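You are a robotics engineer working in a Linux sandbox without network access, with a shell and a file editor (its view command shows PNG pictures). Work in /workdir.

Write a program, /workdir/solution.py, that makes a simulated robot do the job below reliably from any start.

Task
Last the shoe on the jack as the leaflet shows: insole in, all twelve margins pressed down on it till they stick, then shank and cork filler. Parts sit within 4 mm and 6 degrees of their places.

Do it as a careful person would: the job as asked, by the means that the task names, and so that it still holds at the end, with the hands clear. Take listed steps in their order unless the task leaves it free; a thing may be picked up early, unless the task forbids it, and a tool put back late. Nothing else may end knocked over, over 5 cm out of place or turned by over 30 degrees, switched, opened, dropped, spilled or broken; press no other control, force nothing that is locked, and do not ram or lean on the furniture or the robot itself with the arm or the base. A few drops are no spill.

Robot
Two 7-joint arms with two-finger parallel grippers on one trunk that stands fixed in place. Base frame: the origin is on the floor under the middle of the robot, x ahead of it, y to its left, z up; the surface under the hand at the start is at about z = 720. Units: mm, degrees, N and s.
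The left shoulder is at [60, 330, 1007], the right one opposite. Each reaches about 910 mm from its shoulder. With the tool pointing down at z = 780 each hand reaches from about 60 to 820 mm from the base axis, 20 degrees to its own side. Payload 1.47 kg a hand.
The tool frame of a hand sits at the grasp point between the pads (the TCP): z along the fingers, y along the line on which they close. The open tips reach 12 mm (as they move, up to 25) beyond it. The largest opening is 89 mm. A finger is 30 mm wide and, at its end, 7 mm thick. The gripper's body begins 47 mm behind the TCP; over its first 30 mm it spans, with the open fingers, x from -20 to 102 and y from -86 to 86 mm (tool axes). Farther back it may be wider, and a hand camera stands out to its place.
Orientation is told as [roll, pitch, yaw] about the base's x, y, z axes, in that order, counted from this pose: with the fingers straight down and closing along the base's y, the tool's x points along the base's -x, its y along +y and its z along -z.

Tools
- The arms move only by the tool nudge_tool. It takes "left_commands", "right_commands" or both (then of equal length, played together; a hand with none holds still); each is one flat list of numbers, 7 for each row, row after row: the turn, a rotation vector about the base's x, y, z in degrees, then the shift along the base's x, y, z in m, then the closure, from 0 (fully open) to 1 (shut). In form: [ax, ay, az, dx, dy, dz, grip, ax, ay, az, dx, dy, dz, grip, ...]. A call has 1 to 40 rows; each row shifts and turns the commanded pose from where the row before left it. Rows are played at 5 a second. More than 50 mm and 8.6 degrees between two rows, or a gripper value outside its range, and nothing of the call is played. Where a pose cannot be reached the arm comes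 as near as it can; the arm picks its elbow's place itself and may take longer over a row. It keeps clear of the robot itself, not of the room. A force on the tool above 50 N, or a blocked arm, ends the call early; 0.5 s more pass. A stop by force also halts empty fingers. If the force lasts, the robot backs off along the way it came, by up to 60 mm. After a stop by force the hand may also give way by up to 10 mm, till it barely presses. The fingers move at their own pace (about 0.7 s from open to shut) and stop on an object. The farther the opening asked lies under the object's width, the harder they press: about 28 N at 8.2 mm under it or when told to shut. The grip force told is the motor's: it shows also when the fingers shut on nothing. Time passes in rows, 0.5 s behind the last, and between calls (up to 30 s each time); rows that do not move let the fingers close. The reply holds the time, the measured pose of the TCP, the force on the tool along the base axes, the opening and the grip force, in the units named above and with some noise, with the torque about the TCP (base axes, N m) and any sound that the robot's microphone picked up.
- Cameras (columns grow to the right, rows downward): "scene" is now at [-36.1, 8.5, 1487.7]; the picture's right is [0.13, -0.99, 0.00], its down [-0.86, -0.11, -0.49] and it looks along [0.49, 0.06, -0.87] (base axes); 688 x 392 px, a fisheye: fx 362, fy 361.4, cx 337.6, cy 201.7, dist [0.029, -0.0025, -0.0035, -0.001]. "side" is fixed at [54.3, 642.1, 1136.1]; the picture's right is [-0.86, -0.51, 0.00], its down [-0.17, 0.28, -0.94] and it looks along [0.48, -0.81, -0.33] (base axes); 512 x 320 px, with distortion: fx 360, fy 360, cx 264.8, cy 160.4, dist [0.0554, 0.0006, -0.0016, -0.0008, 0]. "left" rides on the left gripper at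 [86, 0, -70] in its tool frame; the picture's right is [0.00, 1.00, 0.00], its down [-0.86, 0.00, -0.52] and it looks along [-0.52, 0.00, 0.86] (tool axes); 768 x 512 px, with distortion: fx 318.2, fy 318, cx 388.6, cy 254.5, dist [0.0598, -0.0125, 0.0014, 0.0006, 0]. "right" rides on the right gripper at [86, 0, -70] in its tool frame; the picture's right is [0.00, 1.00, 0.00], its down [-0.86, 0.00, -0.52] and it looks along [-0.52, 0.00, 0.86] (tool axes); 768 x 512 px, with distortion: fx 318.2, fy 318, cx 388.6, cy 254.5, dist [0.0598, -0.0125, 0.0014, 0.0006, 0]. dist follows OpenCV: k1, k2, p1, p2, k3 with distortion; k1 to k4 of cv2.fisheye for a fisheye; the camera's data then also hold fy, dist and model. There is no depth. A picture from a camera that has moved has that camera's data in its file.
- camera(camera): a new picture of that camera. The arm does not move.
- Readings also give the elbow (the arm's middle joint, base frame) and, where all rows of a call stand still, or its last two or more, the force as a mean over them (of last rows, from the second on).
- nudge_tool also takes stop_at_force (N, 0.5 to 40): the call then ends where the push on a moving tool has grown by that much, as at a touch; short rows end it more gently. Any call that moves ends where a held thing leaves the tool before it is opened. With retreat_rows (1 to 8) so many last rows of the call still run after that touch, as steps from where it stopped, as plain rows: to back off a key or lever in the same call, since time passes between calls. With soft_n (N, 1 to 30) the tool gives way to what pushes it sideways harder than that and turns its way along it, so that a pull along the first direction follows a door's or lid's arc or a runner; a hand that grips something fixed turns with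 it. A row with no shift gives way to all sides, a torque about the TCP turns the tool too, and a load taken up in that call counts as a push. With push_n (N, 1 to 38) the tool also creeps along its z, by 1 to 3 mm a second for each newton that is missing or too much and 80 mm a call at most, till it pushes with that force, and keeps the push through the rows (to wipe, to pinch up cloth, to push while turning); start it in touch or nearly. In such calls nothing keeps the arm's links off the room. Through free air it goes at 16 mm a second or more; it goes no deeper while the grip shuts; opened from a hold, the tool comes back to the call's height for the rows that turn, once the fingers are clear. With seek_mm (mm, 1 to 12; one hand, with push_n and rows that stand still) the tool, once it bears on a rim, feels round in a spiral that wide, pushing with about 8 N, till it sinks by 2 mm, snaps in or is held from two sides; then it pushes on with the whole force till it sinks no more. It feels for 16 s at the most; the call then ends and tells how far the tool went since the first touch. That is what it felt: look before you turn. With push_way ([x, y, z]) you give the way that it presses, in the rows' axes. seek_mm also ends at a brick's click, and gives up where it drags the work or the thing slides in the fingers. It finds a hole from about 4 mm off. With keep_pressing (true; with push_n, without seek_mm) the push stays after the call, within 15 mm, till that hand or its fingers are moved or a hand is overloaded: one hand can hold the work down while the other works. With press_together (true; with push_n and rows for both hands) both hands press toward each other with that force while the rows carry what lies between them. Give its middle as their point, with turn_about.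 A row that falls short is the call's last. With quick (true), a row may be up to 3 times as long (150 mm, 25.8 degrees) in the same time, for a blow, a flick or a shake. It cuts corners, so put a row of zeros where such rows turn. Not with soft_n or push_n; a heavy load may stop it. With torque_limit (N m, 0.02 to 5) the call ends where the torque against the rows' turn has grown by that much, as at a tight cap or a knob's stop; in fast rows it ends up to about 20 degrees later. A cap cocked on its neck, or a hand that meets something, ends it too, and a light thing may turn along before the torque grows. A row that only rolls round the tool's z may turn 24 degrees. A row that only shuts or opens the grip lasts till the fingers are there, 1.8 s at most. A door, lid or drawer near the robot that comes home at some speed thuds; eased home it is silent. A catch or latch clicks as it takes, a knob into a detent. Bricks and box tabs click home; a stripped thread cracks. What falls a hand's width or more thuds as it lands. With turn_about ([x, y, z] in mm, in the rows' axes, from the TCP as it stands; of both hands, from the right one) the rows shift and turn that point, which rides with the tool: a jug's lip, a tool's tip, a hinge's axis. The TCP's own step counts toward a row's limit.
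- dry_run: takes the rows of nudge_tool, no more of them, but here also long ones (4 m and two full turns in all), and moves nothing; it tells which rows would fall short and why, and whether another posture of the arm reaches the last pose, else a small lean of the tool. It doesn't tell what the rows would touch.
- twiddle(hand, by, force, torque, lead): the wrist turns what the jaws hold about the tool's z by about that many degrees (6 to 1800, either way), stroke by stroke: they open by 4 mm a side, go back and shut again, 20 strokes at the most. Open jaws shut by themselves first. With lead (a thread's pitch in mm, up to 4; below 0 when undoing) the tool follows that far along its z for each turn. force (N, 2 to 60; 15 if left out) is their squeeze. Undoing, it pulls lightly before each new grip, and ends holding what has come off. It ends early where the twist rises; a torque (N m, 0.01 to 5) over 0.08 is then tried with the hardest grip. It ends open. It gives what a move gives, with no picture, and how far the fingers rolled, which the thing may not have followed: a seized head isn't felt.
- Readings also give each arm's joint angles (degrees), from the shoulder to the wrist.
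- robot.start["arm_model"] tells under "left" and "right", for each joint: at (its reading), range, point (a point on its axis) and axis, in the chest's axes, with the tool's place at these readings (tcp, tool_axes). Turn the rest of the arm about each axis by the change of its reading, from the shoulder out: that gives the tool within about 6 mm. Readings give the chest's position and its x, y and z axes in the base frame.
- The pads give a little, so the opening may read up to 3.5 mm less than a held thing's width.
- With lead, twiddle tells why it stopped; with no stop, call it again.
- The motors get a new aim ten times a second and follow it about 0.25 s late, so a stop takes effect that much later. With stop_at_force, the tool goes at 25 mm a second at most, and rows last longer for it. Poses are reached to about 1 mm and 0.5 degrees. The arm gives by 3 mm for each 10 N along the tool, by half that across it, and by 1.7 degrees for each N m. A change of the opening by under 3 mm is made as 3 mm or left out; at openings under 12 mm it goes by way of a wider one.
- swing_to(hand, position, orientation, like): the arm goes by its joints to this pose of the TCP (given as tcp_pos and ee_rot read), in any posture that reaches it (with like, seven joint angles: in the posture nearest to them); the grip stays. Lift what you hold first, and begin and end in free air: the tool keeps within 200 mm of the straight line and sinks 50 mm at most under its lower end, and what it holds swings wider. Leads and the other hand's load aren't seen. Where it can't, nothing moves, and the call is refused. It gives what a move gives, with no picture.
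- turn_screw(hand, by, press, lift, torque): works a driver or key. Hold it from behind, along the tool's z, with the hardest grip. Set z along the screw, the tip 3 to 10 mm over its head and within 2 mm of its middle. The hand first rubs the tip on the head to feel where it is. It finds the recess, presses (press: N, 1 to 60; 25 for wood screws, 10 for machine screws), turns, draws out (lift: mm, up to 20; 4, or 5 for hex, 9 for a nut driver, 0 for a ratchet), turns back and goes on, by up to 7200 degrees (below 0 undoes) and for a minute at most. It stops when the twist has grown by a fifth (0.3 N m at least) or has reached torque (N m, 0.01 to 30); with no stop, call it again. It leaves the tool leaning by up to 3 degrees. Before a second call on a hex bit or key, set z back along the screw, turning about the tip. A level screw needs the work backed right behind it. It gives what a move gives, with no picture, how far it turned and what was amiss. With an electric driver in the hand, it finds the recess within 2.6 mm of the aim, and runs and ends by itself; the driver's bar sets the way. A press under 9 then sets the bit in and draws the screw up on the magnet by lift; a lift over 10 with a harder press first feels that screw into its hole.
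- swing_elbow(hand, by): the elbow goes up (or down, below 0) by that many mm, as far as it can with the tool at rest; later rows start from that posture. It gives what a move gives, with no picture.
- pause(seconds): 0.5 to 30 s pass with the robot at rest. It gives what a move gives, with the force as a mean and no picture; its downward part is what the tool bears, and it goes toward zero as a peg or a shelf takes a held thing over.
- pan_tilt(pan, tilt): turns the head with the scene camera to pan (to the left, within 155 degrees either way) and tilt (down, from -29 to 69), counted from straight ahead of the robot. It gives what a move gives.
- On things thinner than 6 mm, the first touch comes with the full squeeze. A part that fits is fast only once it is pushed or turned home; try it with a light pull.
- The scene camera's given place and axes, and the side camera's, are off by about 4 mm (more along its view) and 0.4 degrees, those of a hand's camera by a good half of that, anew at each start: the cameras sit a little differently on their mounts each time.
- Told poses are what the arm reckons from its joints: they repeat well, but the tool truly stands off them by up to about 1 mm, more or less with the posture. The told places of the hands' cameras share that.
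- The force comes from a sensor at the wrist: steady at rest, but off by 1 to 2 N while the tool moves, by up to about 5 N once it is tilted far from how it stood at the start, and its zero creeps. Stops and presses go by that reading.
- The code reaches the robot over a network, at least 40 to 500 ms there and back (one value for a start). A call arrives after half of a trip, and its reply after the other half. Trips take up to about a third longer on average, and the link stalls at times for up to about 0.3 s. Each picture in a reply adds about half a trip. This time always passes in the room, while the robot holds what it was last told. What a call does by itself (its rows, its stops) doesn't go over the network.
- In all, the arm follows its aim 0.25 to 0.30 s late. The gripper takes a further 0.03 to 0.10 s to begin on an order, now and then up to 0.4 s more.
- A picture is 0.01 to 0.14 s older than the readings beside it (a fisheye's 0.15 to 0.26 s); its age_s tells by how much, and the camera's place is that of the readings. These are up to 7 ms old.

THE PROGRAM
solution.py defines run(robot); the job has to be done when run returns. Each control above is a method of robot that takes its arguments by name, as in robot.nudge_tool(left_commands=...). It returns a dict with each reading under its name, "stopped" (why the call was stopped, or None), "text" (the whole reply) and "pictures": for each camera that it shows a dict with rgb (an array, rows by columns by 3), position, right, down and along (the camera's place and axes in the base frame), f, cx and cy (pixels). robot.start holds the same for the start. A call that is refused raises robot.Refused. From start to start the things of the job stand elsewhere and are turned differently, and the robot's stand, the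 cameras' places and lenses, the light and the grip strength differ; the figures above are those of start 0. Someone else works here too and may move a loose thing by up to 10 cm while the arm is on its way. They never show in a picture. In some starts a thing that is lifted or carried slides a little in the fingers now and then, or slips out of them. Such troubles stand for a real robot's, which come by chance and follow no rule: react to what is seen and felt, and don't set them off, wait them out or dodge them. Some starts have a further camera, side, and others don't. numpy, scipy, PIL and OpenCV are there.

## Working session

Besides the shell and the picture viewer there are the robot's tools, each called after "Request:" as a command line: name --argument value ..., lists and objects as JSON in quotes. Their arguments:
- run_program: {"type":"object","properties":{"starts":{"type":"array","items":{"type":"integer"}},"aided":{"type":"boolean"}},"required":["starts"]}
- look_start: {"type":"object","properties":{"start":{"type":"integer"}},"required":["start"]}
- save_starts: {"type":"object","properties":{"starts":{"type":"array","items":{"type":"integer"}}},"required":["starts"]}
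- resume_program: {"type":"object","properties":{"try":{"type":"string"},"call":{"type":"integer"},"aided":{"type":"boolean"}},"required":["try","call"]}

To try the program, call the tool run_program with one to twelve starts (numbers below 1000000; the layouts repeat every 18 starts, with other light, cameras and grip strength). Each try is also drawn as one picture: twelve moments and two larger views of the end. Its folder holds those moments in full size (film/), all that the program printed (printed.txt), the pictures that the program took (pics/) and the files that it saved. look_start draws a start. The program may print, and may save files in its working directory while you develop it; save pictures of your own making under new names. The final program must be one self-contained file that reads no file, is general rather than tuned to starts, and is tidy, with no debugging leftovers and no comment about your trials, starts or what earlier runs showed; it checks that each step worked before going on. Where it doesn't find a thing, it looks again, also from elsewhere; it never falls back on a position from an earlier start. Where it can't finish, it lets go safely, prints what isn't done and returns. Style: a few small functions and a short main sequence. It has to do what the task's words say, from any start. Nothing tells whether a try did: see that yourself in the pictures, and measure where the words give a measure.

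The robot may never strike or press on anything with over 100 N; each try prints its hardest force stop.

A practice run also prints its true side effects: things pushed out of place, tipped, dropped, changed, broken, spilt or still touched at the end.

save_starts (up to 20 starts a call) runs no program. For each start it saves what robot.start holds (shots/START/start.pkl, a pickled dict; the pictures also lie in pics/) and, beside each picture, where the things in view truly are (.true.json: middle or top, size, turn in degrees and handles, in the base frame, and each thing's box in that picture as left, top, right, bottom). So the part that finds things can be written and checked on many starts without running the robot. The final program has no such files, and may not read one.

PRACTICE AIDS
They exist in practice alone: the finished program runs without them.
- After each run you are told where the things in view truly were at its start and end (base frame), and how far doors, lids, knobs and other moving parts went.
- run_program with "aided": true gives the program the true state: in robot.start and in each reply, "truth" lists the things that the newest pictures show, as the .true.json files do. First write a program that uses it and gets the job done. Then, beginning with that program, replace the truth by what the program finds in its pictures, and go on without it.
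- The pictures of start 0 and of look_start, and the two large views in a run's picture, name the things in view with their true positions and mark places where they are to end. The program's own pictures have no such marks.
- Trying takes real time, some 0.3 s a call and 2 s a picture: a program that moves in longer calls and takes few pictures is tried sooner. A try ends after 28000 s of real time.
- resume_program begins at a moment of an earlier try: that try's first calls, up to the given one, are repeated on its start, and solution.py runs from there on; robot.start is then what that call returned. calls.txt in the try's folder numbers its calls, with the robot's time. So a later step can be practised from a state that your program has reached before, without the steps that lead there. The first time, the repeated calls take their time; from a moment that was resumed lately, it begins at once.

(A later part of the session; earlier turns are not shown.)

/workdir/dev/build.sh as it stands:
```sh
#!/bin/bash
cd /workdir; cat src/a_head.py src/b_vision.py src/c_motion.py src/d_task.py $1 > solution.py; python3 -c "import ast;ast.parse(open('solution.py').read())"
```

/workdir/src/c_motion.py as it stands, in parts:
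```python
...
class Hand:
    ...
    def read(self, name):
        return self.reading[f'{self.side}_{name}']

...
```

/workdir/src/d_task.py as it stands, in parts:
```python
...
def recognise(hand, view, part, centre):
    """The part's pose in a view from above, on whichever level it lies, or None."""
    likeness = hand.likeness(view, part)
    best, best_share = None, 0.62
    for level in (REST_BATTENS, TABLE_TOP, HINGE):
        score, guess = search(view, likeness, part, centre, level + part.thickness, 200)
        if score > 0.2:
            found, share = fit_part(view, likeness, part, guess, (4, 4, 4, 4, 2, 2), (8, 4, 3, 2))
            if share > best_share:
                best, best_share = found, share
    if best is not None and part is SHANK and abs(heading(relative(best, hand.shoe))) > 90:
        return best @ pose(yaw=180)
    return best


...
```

View /tmp/a.png

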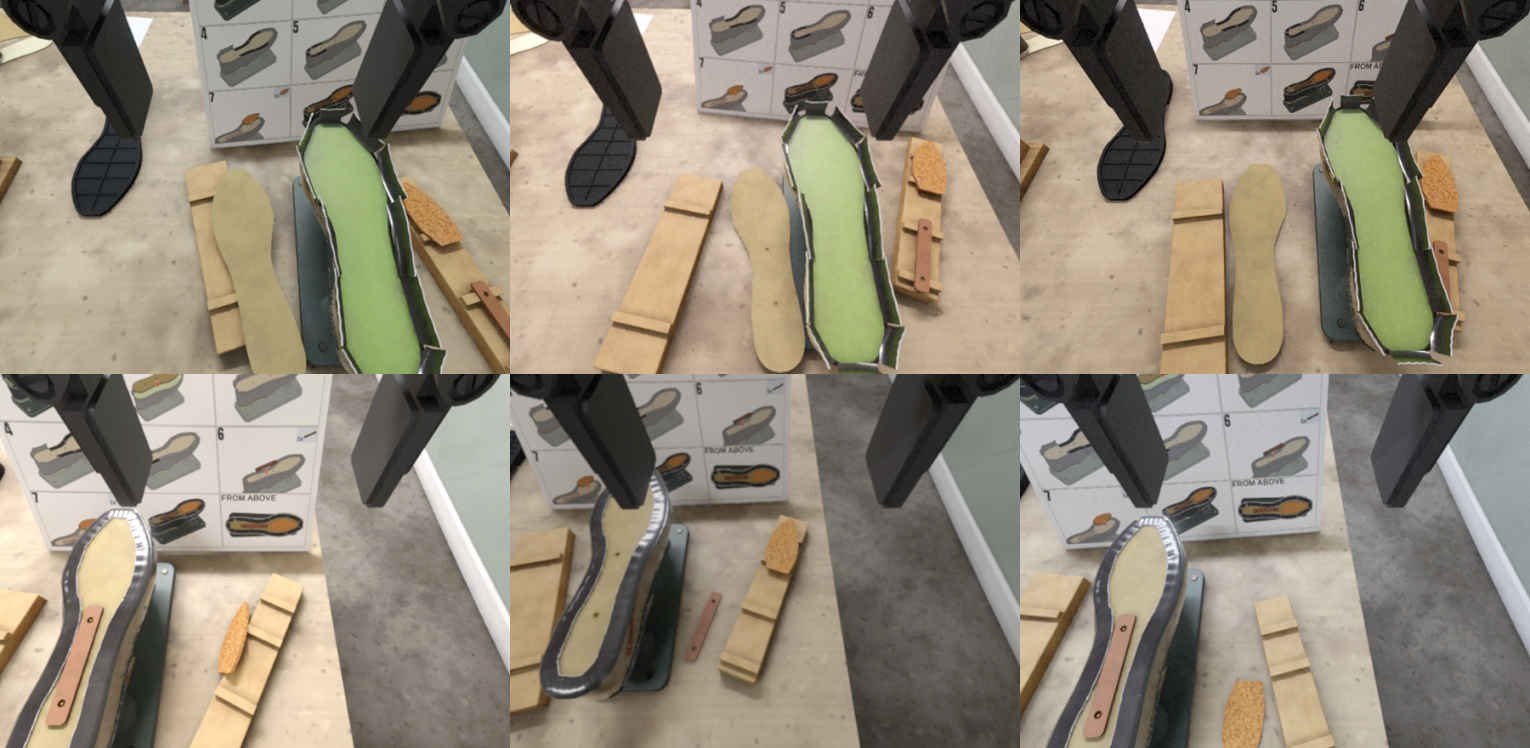

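```bash
cd /workdir
awk '/^171 DROP/{p=1} p' runs/023_start10/log.txt | grep -v 'search\|share 0.[0-6]' | cut -c1-135 | head -32; echo; awk '/^41 DROP/{p=1} p' runs/023_start3/log.txt | grep -v 'search\|share 0.[0-5]' | cut -c1-135 | head -14
```

```text
171 DROP shank at [ -64.5 -129.1] h 103.0 -> [-45.1 -81.9 722.  -15.4] tilt 0 [720.0, 724.0]
174 fit shank [414.3 -62.9 735.2 165.3  -5.6   3.2] share 1.00 err [  -1.3   -5.4   11.2 -178.7] tilt 0
174 fit shank [417.5 -60.3 723.6 163.8  -0.5   0.5] share 1.00 err [  1.1  -2.   -0.4 179.8] tilt 0
175 grip right [ 0.   0.  20.8  0.   0.   0. ]
180 rub [403.5 -62.1 762.1 -13.8   5.   19.4] 3 [  0. -17.  -0.   0.   0.   0.]
180 room shank -5.3 slid True
183 fit shank [415.3 -61.2 731.9 164.4  -4.4   2. ] share 1.00 err [  -0.7   -3.6    7.9 -179.6] tilt 0
183 fit shank [417.2 -60.3 723.8 163.7  -0.5   0.3] share 1.00 err [  0.8  -2.2  -0.2 179.7] tilt 0
184 grip right [ 0.   0.  20.8  0.   0.   0. ]
189 rub [404.4 -60.2 758.9 -14.7   5.3  19.3] 3 [  0. -16.  -0.   0.   0.   0.]
189 room shank -4.7 slid True
192 fit shank [415.6 -61.1 730.5 164.2  -4.    1.3] share 1.00 err [  -0.5   -3.4    6.5 -179.8] tilt 0
192 fit shank [417.3 -60.2 722.3 163.5   0.4   0.3] share 1.00 err [  0.9  -2.   -1.7 179.5] tilt 0
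193 grip right [ 0.   0.  20.8  0.   0.   0. ]
198 rub [404.7 -60.1 757.5 -14.8   5.4  19.3] 3 [  0. -16.  -0.   0.   0.   0.]
198 room shank -4.8 slid True
201 fit shank [415.5 -61.1 732.1 164.3  -4.3   1.6] share 1.00 err [  -0.6   -3.4    8.1 -179.7] tilt 0
201 fit shank [417.5 -60.2 723.7 163.7  -0.5   0.4] share 1.00 err [  1.   -2.   -0.3 179.7] tilt 0
202 grip right [ 0.   0.  20.8  0.   0.   0. ]
207 rub [404.6 -60.1 759.1 -14.8   5.3  19.3] 3 [  0. -16.  -0.   0.   0.   0.]
207 room shank -4.8 slid True
210 fit shank [415.6 -61.1 731.1 164.4  -4.2   1.8] share 1.00 err [  -0.5   -3.3    7.1 -179.6] tilt 0
210 fit shank [417.5 -60.2 722.6 163.7  -0.2   0.5] share 1.00 err [  1.1  -2.   -1.4 179.7] tilt 0
211 grip right [ 0.   0.  20.8  0.   0.   0. ]
216 rub [404.7 -60.1 758.1 -14.7   5.3  19.3] 3 [  0. -16.  -0.   0.   0.   0.]
216 room shank -4.9 slid True
219 fit shank [415.6 -61.3 731.3 164.4  -4.4   1.9] share 1.00 err [  -0.4   -3.5    7.3 -179.6] tilt 0
219 fit shank [417.4 -60.4 723.1 163.7  -0.3   0.5] share 1.00 err [  1.   -2.2  -0.9 179.7] tilt 0
220 grip right [ 0.   0.  20.8  0.   0.   0. ]
225 rub [404.7 -60.3 758.3 -14.7   5.3  19.3] 3 [  0. -16.  -0.   0.   0.   0.]
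225 room shank -4.7 slid True
228 fit shank [415.6 -60.8 730.8 164.4  -4.3   1.4] share 1.00 err [  -0.6   -3.1    6.8 -179.6] tilt 0

41 DROP insole at [-31.9  41.2] h 113.0 -> [-10.1  71.4 733.    7.9] tilt 10 [718.0, 749.0]
44 fit insole [401.4  -4.  732.1   8.1   1.7  -6.6] share 1.00 err [-0.5  0.1 -0.6  0.1] tilt 10
44 fit insole [401.5  -4.  731.2   8.1   1.4  -6.5] share 1.00 err [-0.5  0.  -1.5  0.1] tilt 10
45 grip left [-26.   -4.1  16.1  -3.4   0.    0. ]
  49 t 67.1 left [394.0, 1.7, 761.0] [-30.1, 2.4, 4.3] F [-0.1, -0.3, 0.2] w 0.0 row 5 (left hand): touch 
  50 t 69.7 left [394.0, 1.6, 761.0] [-30.1, 2.4, 4.3] F [-0.8, 0.4, 3.0] w 0.0  
  51 t 73.7 left [394.4, 46.3, 746.9] [-30.1, 2.4, 4.3] F [0.0, -0.4, -0.3] w 0.0  
52 rub [393.9   1.9 757.6   4.1   2.3 -29.9] 3 [-0.1 45.   0.   0.   0.   0. ]
52 room insole -25.4 slid True
55 fit insole [398.7   2.7 731.5   3.3   0.9  -6.1] share 0.97 err [-0.3 -0.3 -0.2  0.3] tilt 10
55 fit insole [398.8   2.6 730.9   3.3   0.7  -5.7] share 0.97 err [-0.2 -0.4 -0.8  0.3] tilt 10
56 grip left [-26.   -4.1  16.1  -3.4   0.    0. ]
  60 t 92.8 left [399.0, 4.9, 761.0] [-20.1, -0.1, 0.2] F [-0.4, -0.1, 0.8] w 0.0 row 6 (left hand): touch 
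  61 t 95.4 left [399.0, 4.7, 761.0] [-20.1, -0.2, 0.2] F [-0.9, 0.1, 2.7] w 0.0  
```

```bash
cd /workdir; python3 - <<'E'
s=open('src/d_task.py').read()
s=s.replace("(4, 4, 4, 4, 2, 2), (8, 4, 3, 2))\n            if share > best_share:","(4, 4, 4, 4, 2, 2), (8, 4, 3, 2))\n            share -= 0.005 * abs(found[2, 3] - guess[2, 3])\n            if share > best_share:")
open('src/d_task.py','w').write(s)
E
bash dev/build.sh dev/hook.py
```

```text
(no output)
```

Request:
run_program --starts '[112,203,295,369,408,553]'

```text
start 112: the program ran to its end; ended at 366 s after 194 calls; force stops 0; side effects: none; picture: runs/024_start112/film.png
truly, at the start (base frame, mm): riveted insole board middle [496.0, 140.0, 754.0], turned 27.0 degrees; wooden shank middle [529.0, -75.0, 752.0], turned -21.0 degrees; cork filler middle [666.0, -129.0, 752.0], turned -21.0 degrees; jack shoe inner heel corner margin middle [434.0, 56.0, 847.0], turned to 102.0 degrees (shut 0.0, open 102.0); jack shoe outer heel corner margin middle [434.0, -5.0, 847.0], turned to 102.0 degrees (shut 0.0, open 102.0); jack shoe heel back margin middle [416.0, 25.0, 847.0], turned to 102.0 degrees (shut 0.0, open 102.0); jack shoe outer quarter margin middle [478.0, -11.0, 846.0], turned to 102.0 degrees (shut 0.0, open 102.0); jack shoe inner quarter margin middle [479.0, 60.0, 847.0], turned to 102.0 degrees (shut 0.0, open 102.0); jack shoe outer waist margin middle [543.0, -15.0, 847.0], turned to 102.0 degrees (shut 0.0, open 102.0); jack shoe inner waist margin middle [543.0, 58.0, 848.0], turned to 102.0 degrees (shut 0.0, open 102.0); jack shoe outer ball margin middle [614.0, -24.0, 848.0], turned to 102.0 degrees (shut 0.0, open 102.0); jack shoe inner ball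 margin middle [612.0, 72.0, 849.0], turned to 102.0 degrees (shut 0.0, open 102.0); filler rest middle [603.0, -104.0, 735.0], turned -21.0 degrees; jack shoe outer toe margin middle [675.0, -8.0, 847.0], turned to 102.0 degrees (shut 0.0, open 102.0); insole rest middle [496.0, 141.0, 735.0], turned 27.0 degrees; jack shoe inner toe margin middle [675.0, 64.0, 847.0], turned to 102.0 degrees (shut 0.0, open 102.0)
truly, at the end (base frame, mm): riveted insole board middle [562.0, 25.0, 838.0], turned -1.0 degrees; wooden shank middle [525.0, 23.0, 839.0], turned -1.0 degrees; cork filler middle [635.0, 24.0, 839.0], turned 0.0 degrees; jack shoe inner heel corner margin middle [441.0, 43.0, 839.0], turned to 0.5 degrees (shut 0.0, open 102.0); jack shoe inner quarter margin middle [478.0, 46.0, 839.0], turned to 0.5 degrees (shut 0.0, open 102.0); jack shoe heel back margin middle [430.0, 25.0, 839.0], turned to 0.5 degrees (shut 0.0, open 102.0); jack shoe outer heel corner margin middle [441.0, 7.0, 839.0], turned to 0.5 degrees (shut 0.0, open 102.0); insole rest middle [496.0, 141.0, 735.0], turned 27.0 degrees; jack shoe inner waist margin middle [544.0, 43.0, 839.0], turned to 0.5 degrees (shut 0.0, open 102.0); jack shoe outer quarter margin middle [479.0, 2.0, 839.0], turned to 0.5 degrees (shut 0.0, open 102.0)
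truly, parts that move: jack shoe inner heel corner margin turns from 0 (shut) to 102 (open) degrees: 102 at the start, -0 to 102 on the way, 0.5 at the end; jack shoe outer heel corner margin turns from 0 (shut) to 102 (open) degrees: 102 at the start, -0 to 102 on the way, 0.5 at the end; jack shoe heel back margin turns from 0 (shut) to 102 (open) degrees: 102 at the start, -0 to 102 on the way, 0.5 at the end; jack shoe outer quarter margin turns from 0 (shut) to 102 (open) degrees: 102 at the start, -0 to 102 on the way, 0.5 at the end; jack shoe inner quarter margin turns from 0 (shut) to 102 (open) degrees: 102 at the start, -0 to 102 on the way, 0.5 at the end; jack shoe outer waist margin turns from 0 (shut) to 102 (open) degrees: 102 at the start, -0 to 105 on the way, 0.5 at the end; jack shoe inner waist margin turns from 0 (shut) to 102 (open) degrees: 102 at the start, -0 to 110.7 on the way, 0.5 at the end; jack shoe outer ball margin turns from 0 (shut) to 102 (open) degrees: 102 at the start, -0 to 102 on the way, 0.5 at the end
[]

start 203: the program crashed; ended at 394 s after 192 calls; force stops 0; side effects: none; picture: runs/024_start203/film.png
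truly, at the start (base frame, mm): riveted insole board middle [466.0, 224.0, 754.0], turned -22.0 degrees; wooden shank middle [323.0, 6.0, 752.0], turned -28.0 degrees; cork filler middle [452.0, -63.0, 752.0], turned -28.0 degrees; jack shoe inner waist margin middle [443.0, 108.0, 848.0], turned to 102.0 degrees (shut 0.0, open 102.0); jack shoe inner quarter margin middle [379.0, 109.0, 847.0], turned to 102.0 degrees (shut 0.0, open 102.0); jack shoe inner heel corner margin middle [334.0, 106.0, 847.0], turned to 102.0 degrees (shut 0.0, open 102.0); jack shoe inner ball margin middle [512.0, 122.0, 849.0], turned to 102.0 degrees (shut 0.0, open 102.0); jack shoe heel back margin middle [316.0, 75.0, 847.0], turned to 102.0 degrees (shut 0.0, open 102.0); jack shoe outer quarter margin middle [378.0, 39.0, 846.0], turned to 102.0 degrees (shut 0.0, open 102.0); jack shoe outer waist margin middle [443.0, 35.0, 847.0], turned to 102.0 degrees (shut 0.0, open 102.0); jack shoe outer heel corner margin middle [334.0, 45.0, 847.0], turned to 102.0 degrees (shut 0.0, open 102.0); jack shoe inner toe margin middle [575.0, 114.0, 847.0], turned to 102.0 degrees (shut 0.0, open 102.0); jack shoe outer ball margin middle [514.0, 26.0, 848.0], turned to 102.0 degrees (shut 0.0, open 102.0); jack shoe outer toe margin middle [575.0, 42.0, 847.0], turned to 102.0 degrees (shut 0.0, open 102.0); jack shoe toe tip margin middle [608.0, 78.0, 846.0], turned to 102.0 degrees (shut 0.0, open 102.0); insole rest middle [466.0, 225.0, 735.0], turned -22.0 degrees
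truly, at the end (base frame, mm): riveted insole board middle [463.0, 75.0, 838.0], turned -1.0 degrees; wooden shank middle [426.0, 73.0, 839.0], turned -1.0 degrees; cork filler middle [536.0, 74.0, 839.0], turned 0.0 degrees; jack shoe outer ball margin middle [514.0, 41.0, 839.0], turned to 0.5 degrees (shut 0.0, open 102.0); jack shoe inner ball margin middle [515.0, 107.0, 839.0], turned to 0.5 degrees (shut 0.0, open 102.0); jack shoe outer toe margin middle [570.0, 53.0, 839.0], turned to 0.5 degrees (shut 0.0, open 102.0); jack shoe inner toe margin middle [570.0, 102.0, 839.0], turned to 0.5 degrees (shut 0.0, open 102.0); jack shoe toe tip margin middle [596.0, 78.0, 839.0], turned to 0.5 degrees (shut 0.0, open 102.0); jack shoe inner waist margin middle [444.0, 93.0, 839.0], turned to 0.5 degrees (shut 0.0, open 102.0); jack shoe outer waist margin middle [444.0, 48.0, 839.0], turned to 0.5 degrees (shut 0.0, open 102.0); jack shoe outer quarter margin middle [379.0, 52.0, 839.0], turned to 0.5 degrees (shut 0.0, open 102.0); jack shoe inner quarter margin middle [378.0, 96.0, 839.0], turned to 0.5 degrees (shut 0.0, open 102.0); jack shoe outer heel corner margin middle [341.0, 57.0, 839.0], turned to 0.6 degrees (shut 0.0, open 102.0); jack shoe inner heel corner margin middle [341.0, 93.0, 839.0], turned to 0.5 degrees (shut 0.0, open 102.0); jack shoe heel back margin middle [330.0, 75.0, 839.0], turned to 0.5 degrees (shut 0.0, open 102.0); insole rest middle [466.0, 225.0, 735.0], turned -22.0 degrees
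truly, parts that move: jack shoe inner waist margin turns from 0 (shut) to 102 (open) degrees: 102 at the start, -0 to 109.9 on the way, 0.5 at the end; jack shoe inner quarter margin turns from 0 (shut) to 102 (open) degrees: 102 at the start, -0 to 102 on the way, 0.5 at the end; jack shoe inner heel corner margin turns from 0 (shut) to 102 (open) degrees: 102 at the start, -0 to 102 on the way, 0.5 at the end; jack shoe inner ball margin turns from 0 (shut) to 102 (open) degrees: 102 at the start, -0 to 102 on the way, 0.5 at the end; jack shoe heel back margin turns from 0 (shut) to 102 (open) degrees: 102 at the start, -0 to 102 on the way, 0.5 at the end; jack shoe outer quarter margin turns from 0 (shut) to 102 (open) degrees: 102 at the start, -0 to 102 on the way, 0.5 at the end; jack shoe outer waist margin turns from 0 (shut) to 102 (open) degrees: 102 at the start, -0 to 105.4 on the way, 0.5 at the end; jack shoe outer heel corner margin turns from 0 (shut) to 102 (open) degrees: 102 at the start, -0 to 102 on the way, 0.6 at the end
Traceback (most recent call last):
  File "solution.py", line 851, in run
    try: _run(_R(robot));_end(robot)
         ~~~~^^^^^^^^^^^
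  File "solution.py", line 775, in run
    step(bench)
    ~~~~^^^^^^^
  File "solution.py", line 766, in lay_cork
    lay(bench, CORK, pose(*CORK_ON_LAST))
    ~~~^^^^^^^^^^^^^^^^^^^^^^^^^^^^^^^^^^
  File "solution.py", line 685, in lay
    if put(hand, part, held, place) and settle(hand, part, place):
                                        ~~~~~~^^^^^^^^^^^^^^^^^^^
  File "solution.py", line 810, in g
    r=f(*a,**k);show(r,*a,**k);return r
  File "solution.py", line 673, in settle
    rub(hand, touching(start[:3, 3], yaw), 2.5, target @ pose(*way * slack) @ np.linalg.inv(start), 1)
    ~~~^^^^^^^^^^^^^^^^^^^^^^^^^^^^^^^^^^^^^^^^^^^^^^^^^^^^^^^^^^^^^^^^^^^^^^^^^^^^^^^^^^^^^^^^^^^^^^^
  File "solution.py", line 810, in g
    r=f(*a,**k);show(r,*a,**k);return r
                ~~~~^^^^^^^^^^
TypeError: <lambda>() takes from 4 to 5 positional arguments but 6 were given

start 295: the program crashed; ended at 332 s after 210 calls; force stops 0; side effects: none; picture: runs/024_start295/film.png
truly, at the start (base frame, mm): riveted insole board middle [731.0, 107.0, 754.0], turned -30.0 degrees; wooden shank middle [475.0, -101.0, 752.0], turned -16.0 degrees; cork filler middle [616.0, -143.0, 752.0], turned -16.0 degrees; jack shoe heel back margin middle [524.0, 77.0, 847.0], turned to 102.0 degrees (shut 0.0, open 102.0); jack shoe outer heel corner margin middle [515.0, 43.0, 847.0], turned to 102.0 degrees (shut 0.0, open 102.0); jack shoe inner heel corner margin middle [558.0, 86.0, 847.0], turned to 102.0 degrees (shut 0.0, open 102.0); jack shoe outer waist margin middle [585.0, -41.0, 847.0], turned to 102.0 degrees (shut 0.0, open 102.0); jack shoe outer ball margin middle [629.0, -98.0, 848.0], turned to 102.0 degrees (shut 0.0, open 102.0);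 jack shoe outer quarter margin middle [543.0, 7.0, 846.0], turned to 102.0 degrees (shut 0.0, open 102.0); jack shoe inner quarter margin middle [593.0, 57.0, 847.0], turned to 102.0 degrees (shut 0.0, open 102.0); jack shoe outer toe margin middle [684.0, -130.0, 847.0], turned to 102.0 degrees (shut 0.0, open 102.0); filler rest middle [552.0, -124.0, 735.0], turned -16.0 degrees; jack shoe inner waist margin middle [637.0, 10.0, 848.0], turned to 102.0 degrees (shut 0.0, open 102.0); jack shoe toe tip margin middle [732.0, -128.0, 846.0], turned to 102.0 degrees (shut 0.0, open 102.0); jack shoe inner ball margin middle [696.0, -29.0, 849.0], turned to 102.0 degrees (shut 0.0, open 102.0); jack shoe inner toe margin middle [735.0, -79.0, 847.0], turned to 102.0 degrees (shut 0.0, open 102.0)
truly, at the end (base frame, mm): riveted insole board middle [628.0, -26.0, 838.0], turned -45.0 degrees; wooden shank middle [600.0, -2.0, 839.0], turned -45.0 degrees; cork filler middle [678.0, -78.0, 839.0], turned -45.0 degrees; jack shoe outer ball margin middle [640.0, -87.0, 839.0], turned to 0.5 degrees (shut 0.0, open 102.0); jack shoe inner ball margin middle [687.0, -41.0, 839.0], turned to 0.5 degrees (shut 0.0, open 102.0); jack shoe outer toe margin middle [688.0, -118.0, 839.0], turned to 0.6 degrees (shut 0.0, open 102.0); jack shoe inner toe margin middle [723.0, -84.0, 839.0], turned to 0.5 degrees (shut 0.0, open 102.0); jack shoe toe tip margin middle [724.0, -119.0, 839.0], turned to 0.5 degrees (shut 0.0, open 102.0); jack shoe inner waist margin middle [627.0, -1.0, 839.0], turned to 0.5 degrees (shut 0.0, open 102.0); jack shoe outer waist margin middle [596.0, -33.0, 839.0], turned to 0.5 degrees (shut 0.0, open 102.0); jack shoe outer quarter margin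 middle [551.0, 16.0, 839.0], turned to 0.6 degrees (shut 0.0, open 102.0); jack shoe inner quarter margin middle [583.0, 48.0, 839.0], turned to 0.5 degrees (shut 0.0, open 102.0); jack shoe outer heel corner margin middle [528.0, 46.0, 839.0], turned to 0.5 degrees (shut 0.0, open 102.0); jack shoe inner heel corner margin middle [554.0, 72.0, 839.0], turned to 0.6 degrees (shut 0.0, open 102.0); jack shoe heel back margin middle [534.0, 67.0, 839.0], turned to 0.5 degrees (shut 0.0, open 102.0); filler rest middle [534.0, -140.0, 735.0], turned -14.0 degrees
truly, parts that move: jack shoe heel back margin turns from 0 (shut) to 102 (open) degrees: 102 at the start, -0 to 102 on the way, 0.5 at the end; jack shoe outer heel corner margin turns from 0 (shut) to 102 (open) degrees: 102 at the start, -0 to 102 on the way, 0.5 at the end; jack shoe inner heel corner margin turns from 0 (shut) to 102 (open) degrees: 102 at the start, -0 to 102 on the way, 0.6 at the end; jack shoe outer waist margin turns from 0 (shut) to 102 (open) degrees: 102 at the start, -0 to 116.9 on the way, 0.5 at the end; jack shoe outer ball margin turns from 0 (shut) to 102 (open) degrees: 102 at the start, -0 to 102 on the way, 0.5 at the end; jack shoe outer quarter margin turns from 0 (shut) to 102 (open) degrees: 102 at the start, -0 to 102 on the way, 0.6 at the end; jack shoe inner quarter margin turns from 0 (shut) to 102 (open) degrees: 102 at the start, -0 to 102 on the way, 0.5 at the end; jack shoe outer toe margin turns from 0 (shut) to 102 (open) degrees: 102 at the start, -0 to 102 on the way, 0.6 at the end
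Traceback (most recent call last):
  File "solution.py", line 851, in run
    try: _run(_R(robot));_end(robot)
         ~~~~^^^^^^^^^^^
  File "solution.py", line 775, in run
    step(bench)
    ~~~~^^^^^^^
  File "solution.py", line 766, in lay_cork
    lay(bench, CORK, pose(*CORK_ON_LAST))
    ~~~^^^^^^^^^^^^^^^^^^^^^^^^^^^^^^^^^^
  File "solution.py", line 685, in lay
    if put(hand, part, held, place) and settle(hand, part, place):
                                        ~~~~~~^^^^^^^^^^^^^^^^^^^
  File "solution.py", line 810, in g
    r=f(*a,**k);show(r,*a,**k);return r
  File "solution.py", line 673, in settle
    rub(hand, touching(start[:3, 3], yaw), 2.5, target @ pose(*way * slack) @ np.linalg.inv(start), 1)
    ~~~^^^^^^^^^^^^^^^^^^^^^^^^^^^^^^^^^^^^^^^^^^^^^^^^^^^^^^^^^^^^^^^^^^^^^^^^^^^^^^^^^^^^^^^^^^^^^^^
  File "solution.py", line 810, in g
    r=f(*a,**k);show(r,*a,**k);return r
                ~~~~^^^^^^^^^^
TypeError: <lambda>() takes from 4 to 5 positional arguments but 6 were given

start 369: the program ran to its end; ended at 328 s after 208 calls; force stops 0; side effects: none; picture: runs/024_start369/film.png
truly, at the start (base frame, mm): riveted insole board middle [591.0, 155.0, 754.0], turned -25.0 degrees; wooden shank middle [511.0, -79.0, 752.0], turned -33.0 degrees; cork filler middle [635.0, -160.0, 752.0], turned -33.0 degrees; jack shoe inner heel corner margin middle [434.0, 56.0, 847.0], turned to 102.0 degrees (shut 0.0, open 102.0); jack shoe heel back margin middle [416.0, 25.0, 847.0], turned to 102.0 degrees (shut 0.0, open 102.0); jack shoe inner quarter margin middle [479.0, 60.0, 847.0], turned to 102.0 degrees (shut 0.0, open 102.0); jack shoe outer heel corner margin middle [434.0, -5.0, 847.0], turned to 102.0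 degrees (shut 0.0, open 102.0); jack shoe outer quarter margin middle [478.0, -11.0, 846.0], turned to 102.0 degrees (shut 0.0, open 102.0); jack shoe inner waist margin middle [543.0, 58.0, 848.0], turned to 102.0 degrees (shut 0.0, open 102.0); jack shoe outer waist margin middle [543.0, -15.0, 847.0], turned to 102.0 degrees (shut 0.0, open 102.0); jack shoe inner ball margin middle [612.0, 72.0, 849.0], turned to 102.0 degrees (shut 0.0, open 102.0); jack shoe outer ball margin middle [614.0, -24.0, 848.0], turned to 102.0 degrees (shut 0.0, open 102.0); jack shoe inner toe margin middle [675.0, 64.0, 847.0], turned to 102.0 degrees (shut 0.0, open 102.0); jack shoe outer toe margin middle [675.0, -8.0, 847.0], turned to 102.0 degrees (shut 0.0, open 102.0); insole rest middle [591.0, 156.0, 735.0], turned -25.0 degrees
truly, at the end (base frame, mm): riveted insole board middle [564.0, 26.0, 838.0], turned 0.0 degrees; wooden shank middle [527.0, 23.0, 839.0], turned 0.0 degrees; cork filler middle [635.0, 22.0, 839.0], turned 0.0 degrees; jack shoe inner heel corner margin middle [441.0, 43.0, 839.0], turned to 0.5 degrees (shut 0.0, open 102.0); jack shoe inner quarter margin middle [478.0, 46.0, 839.0], turned to 0.6 degrees (shut 0.0, open 102.0); jack shoe heel back margin middle [430.0, 25.0, 839.0], turned to 0.5 degrees (shut 0.0, open 102.0); jack shoe outer heel corner margin middle [441.0, 7.0, 839.0], turned to 0.5 degrees (shut 0.0, open 102.0); jack shoe inner waist margin middle [544.0, 43.0, 839.0], turned to 0.5 degrees (shut 0.0, open 102.0); jack shoe outer quarter margin middle [479.0, 2.0, 839.0], turned to 0.5 degrees (shut 0.0, open 102.0)
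truly, parts that move: jack shoe inner heel corner margin turns from 0 (shut) to 102 (open) degrees: 102 at the start, -0 to 102 on the way, 0.5 at the end; jack shoe heel back margin turns from 0 (shut) to 102 (open) degrees: 102 at the start, -0 to 102 on the way, 0.5 at the end; jack shoe inner quarter margin turns from 0 (shut) to 102 (open) degrees: 102 at the start, -0 to 102 on the way, 0.6 at the end; jack shoe outer heel corner margin turns from 0 (shut) to 102 (open) degrees: 102 at the start, -0 to 102 on the way, 0.5 at the end; jack shoe outer quarter margin turns from 0 (shut) to 102 (open) degrees: 102 at the start, -0 to 102 on the way, 0.5 at the end; jack shoe inner waist margin turns from 0 (shut) to 102 (open) degrees: 102 at the start, -0 to 111.3 on the way, 0.5 at the end; jack shoe outer waist margin turns from 0 (shut) to 102 (open) degrees: 102 at the start, -0 to 117.5 on the way, 0.5 at the end; jack shoe inner ball margin turns from 0 (shut) to 102 (open) degrees: 102 at the start, -0 to 102 on the way, 0.5 at the end
[]

start 408: the program ran to its end; ended at 94 s after 82 calls; force stops 0; side effects: none; picture: runs/024_start408/film.png
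truly, at the start (base frame, mm): riveted insole board middle [586.0, 17.0, 754.0], turned -38.0 degrees; wooden shank middle [361.0, -118.0, 752.0], turned -22.0 degrees; cork filler middle [497.0, -174.0, 752.0], turned -22.0 degrees; jack shoe heel back margin middle [453.0, 6.0, 847.0], turned to 102.0 degrees (shut 0.0, open 102.0); jack shoe outer waist margin middle [515.0, -111.0, 847.0], turned to 102.0 degrees (shut 0.0, open 102.0); jack shoe outer ball margin middle [559.0, -168.0, 848.0], turned to 102.0 degrees (shut 0.0, open 102.0); jack shoe inner heel corner margin middle [488.0, 15.0, 847.0], turned to 102.0 degrees (shut 0.0, open 102.0); jack shoe outer heel corner margin middle [445.0, -28.0, 847.0], turned to 102.0 degrees (shut 0.0, open 102.0); jack shoe outer quarter margin middle [472.0, -63.0, 846.0], turned to 102.0 degrees (shut 0.0, open 102.0); jack shoe inner quarter margin middle [522.0, -14.0, 847.0], turned to 102.0 degrees (shut 0.0, open 102.0); jack shoe outer toe margin middle [613.0, -201.0, 847.0], turned to 102.0 degrees (shut 0.0, open 102.0); jack shoe inner waist margin middle [566.0, -61.0, 848.0], turned to 102.0 degrees (shut 0.0, open 102.0); jack shoe inner ball margin middle [625.0, -99.0, 849.0], turned to 102.0 degrees (shut 0.0, open 102.0); jack shoe toe tip margin middle [662.0, -198.0, 846.0], turned to 102.0 degrees (shut 0.0, open 102.0); jack shoe inner toe margin middle [664.0, -149.0, 847.0], turned to 102.0 degrees (shut 0.0, open 102.0); filler rest middle [435.0, -149.0, 735.0], turned -22.0 degrees
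truly, at the end (base frame, mm): riveted insole board middle [586.0, 17.0, 754.0], turned -38.0 degrees; wooden shank middle [361.0, -118.0, 752.0], turned -22.0 degrees; cork filler middle [497.0, -174.0, 752.0], turned -22.0 degrees; jack shoe outer ball margin middle [559.0, -168.0, 848.0], turned to 102.0 degrees (shut 0.0, open 102.0); jack shoe outer waist margin middle [515.0, -111.0, 847.0], turned to 102.0 degrees (shut 0.0, open 102.0); jack shoe outer toe margin middle [613.0, -201.0, 847.0], turned to 102.0 degrees (shut 0.0, open 102.0); jack shoe outer quarter margin middle [472.0, -63.0, 846.0], turned to 102.0 degrees (shut 0.0, open 102.0); filler rest middle [435.0, -149.0, 735.0], turned -22.0 degrees; jack shoe outer heel corner margin middle [445.0, -28.0, 847.0], turned to 102.0 degrees (shut 0.0, open 102.0); jack shoe heel back margin middle [453.0, 6.0, 847.0], turned to 102.0 degrees (shut 0.0, open 102.0); jack shoe toe tip margin middle [662.0, -198.0, 846.0], turned to 102.0 degrees (shut 0.0, open 102.0); jack shoe inner heel corner margin middle [488.0, 15.0, 847.0], turned to 102.0 degrees (shut 0.0, open 102.0); jack shoe inner waist margin middle [566.0, -61.0, 848.0], turned to 102.0 degrees (shut 0.0, open 102.0); jack shoe inner ball margin middle [625.0, -99.0, 849.0], turned to 102.0 degrees (shut 0.0, open 102.0); jack shoe inner quarter margin middle [522.0, -14.0, 847.0], turned to 102.0 degrees (shut 0.0, open 102.0); jack shoe inner toe margin middle [664.0, -149.0, 847.0], turned to 102.0 degrees (shut 0.0, open 102.0)
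truly, parts that move: jack shoe heel back margin turns from 0 (shut) to 102 (open) degrees: 102 at the start, 102 to 102 on the way, 102 at the end; jack shoe outer waist margin turns from 0 (shut) to 102 (open) degrees: 102 at the start, 102 to 102 on the way, 102 at the end; jack shoe outer ball margin turns from 0 (shut) to 102 (open) degrees: 102 at the start, 102 to 102 on the way, 102 at the end; jack shoe inner heel corner margin turns from 0 (shut) to 102 (open) degrees: 102 at the start, 102 to 102 on the way, 102 at the end; jack shoe outer heel corner margin turns from 0 (shut) to 102 (open) degrees: 102 at the start, 102 to 102 on the way, 102 at the end; jack shoe outer quarter margin turns from 0 (shut) to 102 (open) degrees: 102 at the start, 102 to 102 on the way, 102 at the end; jack shoe inner quarter margin turns from 0 (shut) to 102 (open) degrees: 102 at the start, 102 to 102 on the way, 102 at the end; jack shoe outer toe margin turns from 0 (shut) to 102 (open) degrees: 102 at the start, 102 to 102 on the way, 102 at the end
['Not done: insole, margins, shank, cork filler (the last was not found)\n']

start 553: the program ran to its end; ended at 260 s after 132 calls; force stops 0; side effects: none; picture: runs/024_start553/film.png
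truly, at the start (base frame, mm): riveted insole board middle [372.0, 64.0, 754.0], turned -3.0 degrees; wooden shank middle [262.0, -201.0, 752.0], turned -6.0 degrees; cork filler middle [408.0, -217.0, 752.0], turned -6.0 degrees; jack shoe inner ball margin middle [462.0, 22.0, 849.0], turned to 102.0 degrees (shut 0.0, open 102.0); jack shoe inner toe margin middle [525.0, 14.0, 847.0], turned to 102.0 degrees (shut 0.0, open 102.0); jack shoe inner waist margin middle [393.0, 7.0, 848.0], turned to 102.0 degrees (shut 0.0, open 102.0); jack shoe outer ball margin middle [464.0, -74.0, 848.0], turned to 102.0 degrees (shut 0.0, open 102.0); jack shoe outer toe margin middle [525.0, -59.0, 847.0], turned to 102.0 degrees (shut 0.0, open 102.0); jack shoe toe tip margin middle [558.0, -22.0, 846.0], turned to 102.0 degrees (shut 0.0, open 102.0); jack shoe outer waist margin middle [393.0, -65.0, 847.0], turned to 102.0 degrees (shut 0.0, open 102.0); jack shoe inner quarter margin middle [329.0, 9.0, 847.0], turned to 102.0 degrees (shut 0.0, open 102.0); jack shoe outer quarter margin middle [328.0, -61.0, 846.0], turned to 102.0 degrees (shut 0.0, open 102.0); jack shoe inner heel corner margin middle [284.0, 6.0, 847.0], turned to 102.0 degrees (shut 0.0, open 102.0); jack shoe outer heel corner margin middle [284.0, -55.0, 847.0], turned to 102.0 degrees (shut 0.0, open 102.0); jack shoe heel back margin middle [266.0, -25.0, 847.0], turned to 102.0 degrees (shut 0.0, open 102.0); insole rest middle [372.0, 64.0, 735.0], turned -3.0 degrees
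truly, at the end (base frame, mm): riveted insole board middle [355.0, 138.0, 734.0], turned -2.0 degrees; wooden shank middle [262.0, -201.0, 752.0], turned -6.0 degrees; cork filler middle [408.0, -217.0, 752.0], turned -6.0 degrees; filler rest middle [342.0, -210.0, 735.0], turned -6.0 degrees; jack shoe outer quarter margin middle [328.0, -61.0, 846.0], turned to 102.0 degrees (shut 0.0, open 102.0); jack shoe outer waist margin middle [393.0, -65.0, 847.0], turned to 102.0 degrees (shut 0.0, open 102.0); jack shoe outer heel corner margin middle [284.0, -55.0, 847.0], turned to 102.0 degrees (shut 0.0, open 102.0); jack shoe outer ball margin middle [464.0, -74.0, 848.0], turned to 102.0 degrees (shut 0.0, open 102.0); jack shoe heel back margin middle [266.0, -25.0, 847.0], turned to 102.0 degrees (shut 0.0, open 102.0); jack shoe inner quarter margin middle [329.0, 9.0, 847.0], turned to 102.0 degrees (shut 0.0, open 102.0); lasted black shoe middle [515.0, 590.0, 786.0], turned -90.0 degrees; jack shoe inner heel corner margin middle [284.0, 6.0, 847.0], turned to 102.0 degrees (shut 0.0, open 102.0); jack shoe inner waist margin middle [393.0, 7.0, 848.0], turned to 102.0 degrees (shut 0.0, open 102.0); jack shoe outer toe margin middle [525.0, -59.0, 847.0], turned to 102.0 degrees (shut 0.0, open 102.0); jack shoe inner ball margin middle [462.0, 22.0, 849.0], turned to 102.0 degrees (shut 0.0, open 102.0); soling cradle middle [515.0, 590.0, 754.0], turned -90.0 degrees
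truly, parts that move: jack shoe inner ball margin turns from 0 (shut) to 102 (open) degrees: 102 at the start, 102 to 102 on the way, 102 at the end; jack shoe inner toe margin turns from 0 (shut) to 102 (open) degrees: 102 at the start, 102 to 102 on the way, 102 at the end; jack shoe inner waist margin turns from 0 (shut) to 102 (open) degrees: 102 at the start, 102 to 102 on the way, 102 at the end; jack shoe outer ball margin turns from 0 (shut) to 102 (open) degrees: 102 at the start, 102 to 102 on the way, 102 at the end; jack shoe outer toe margin turns from 0 (shut) to 102 (open) degrees: 102 at the start, 102 to 102 on the way, 102 at the end; jack shoe toe tip margin turns from 0 (shut) to 102 (open) degrees: 102 at the start, 102 to 102 on the way, 102 at the end; jack shoe outer waist margin turns from 0 (shut) to 102 (open) degrees: 102 at the start, 102 to 102 on the way, 102 at the end; jack shoe inner quarter margin turns from 0 (shut) to 102 (open) degrees: 102 at the start, 102 to 102 on the way, 102 at the end
['Not done: insole, margins, shank, cork filler (the insole could not be picked up)\n']
```

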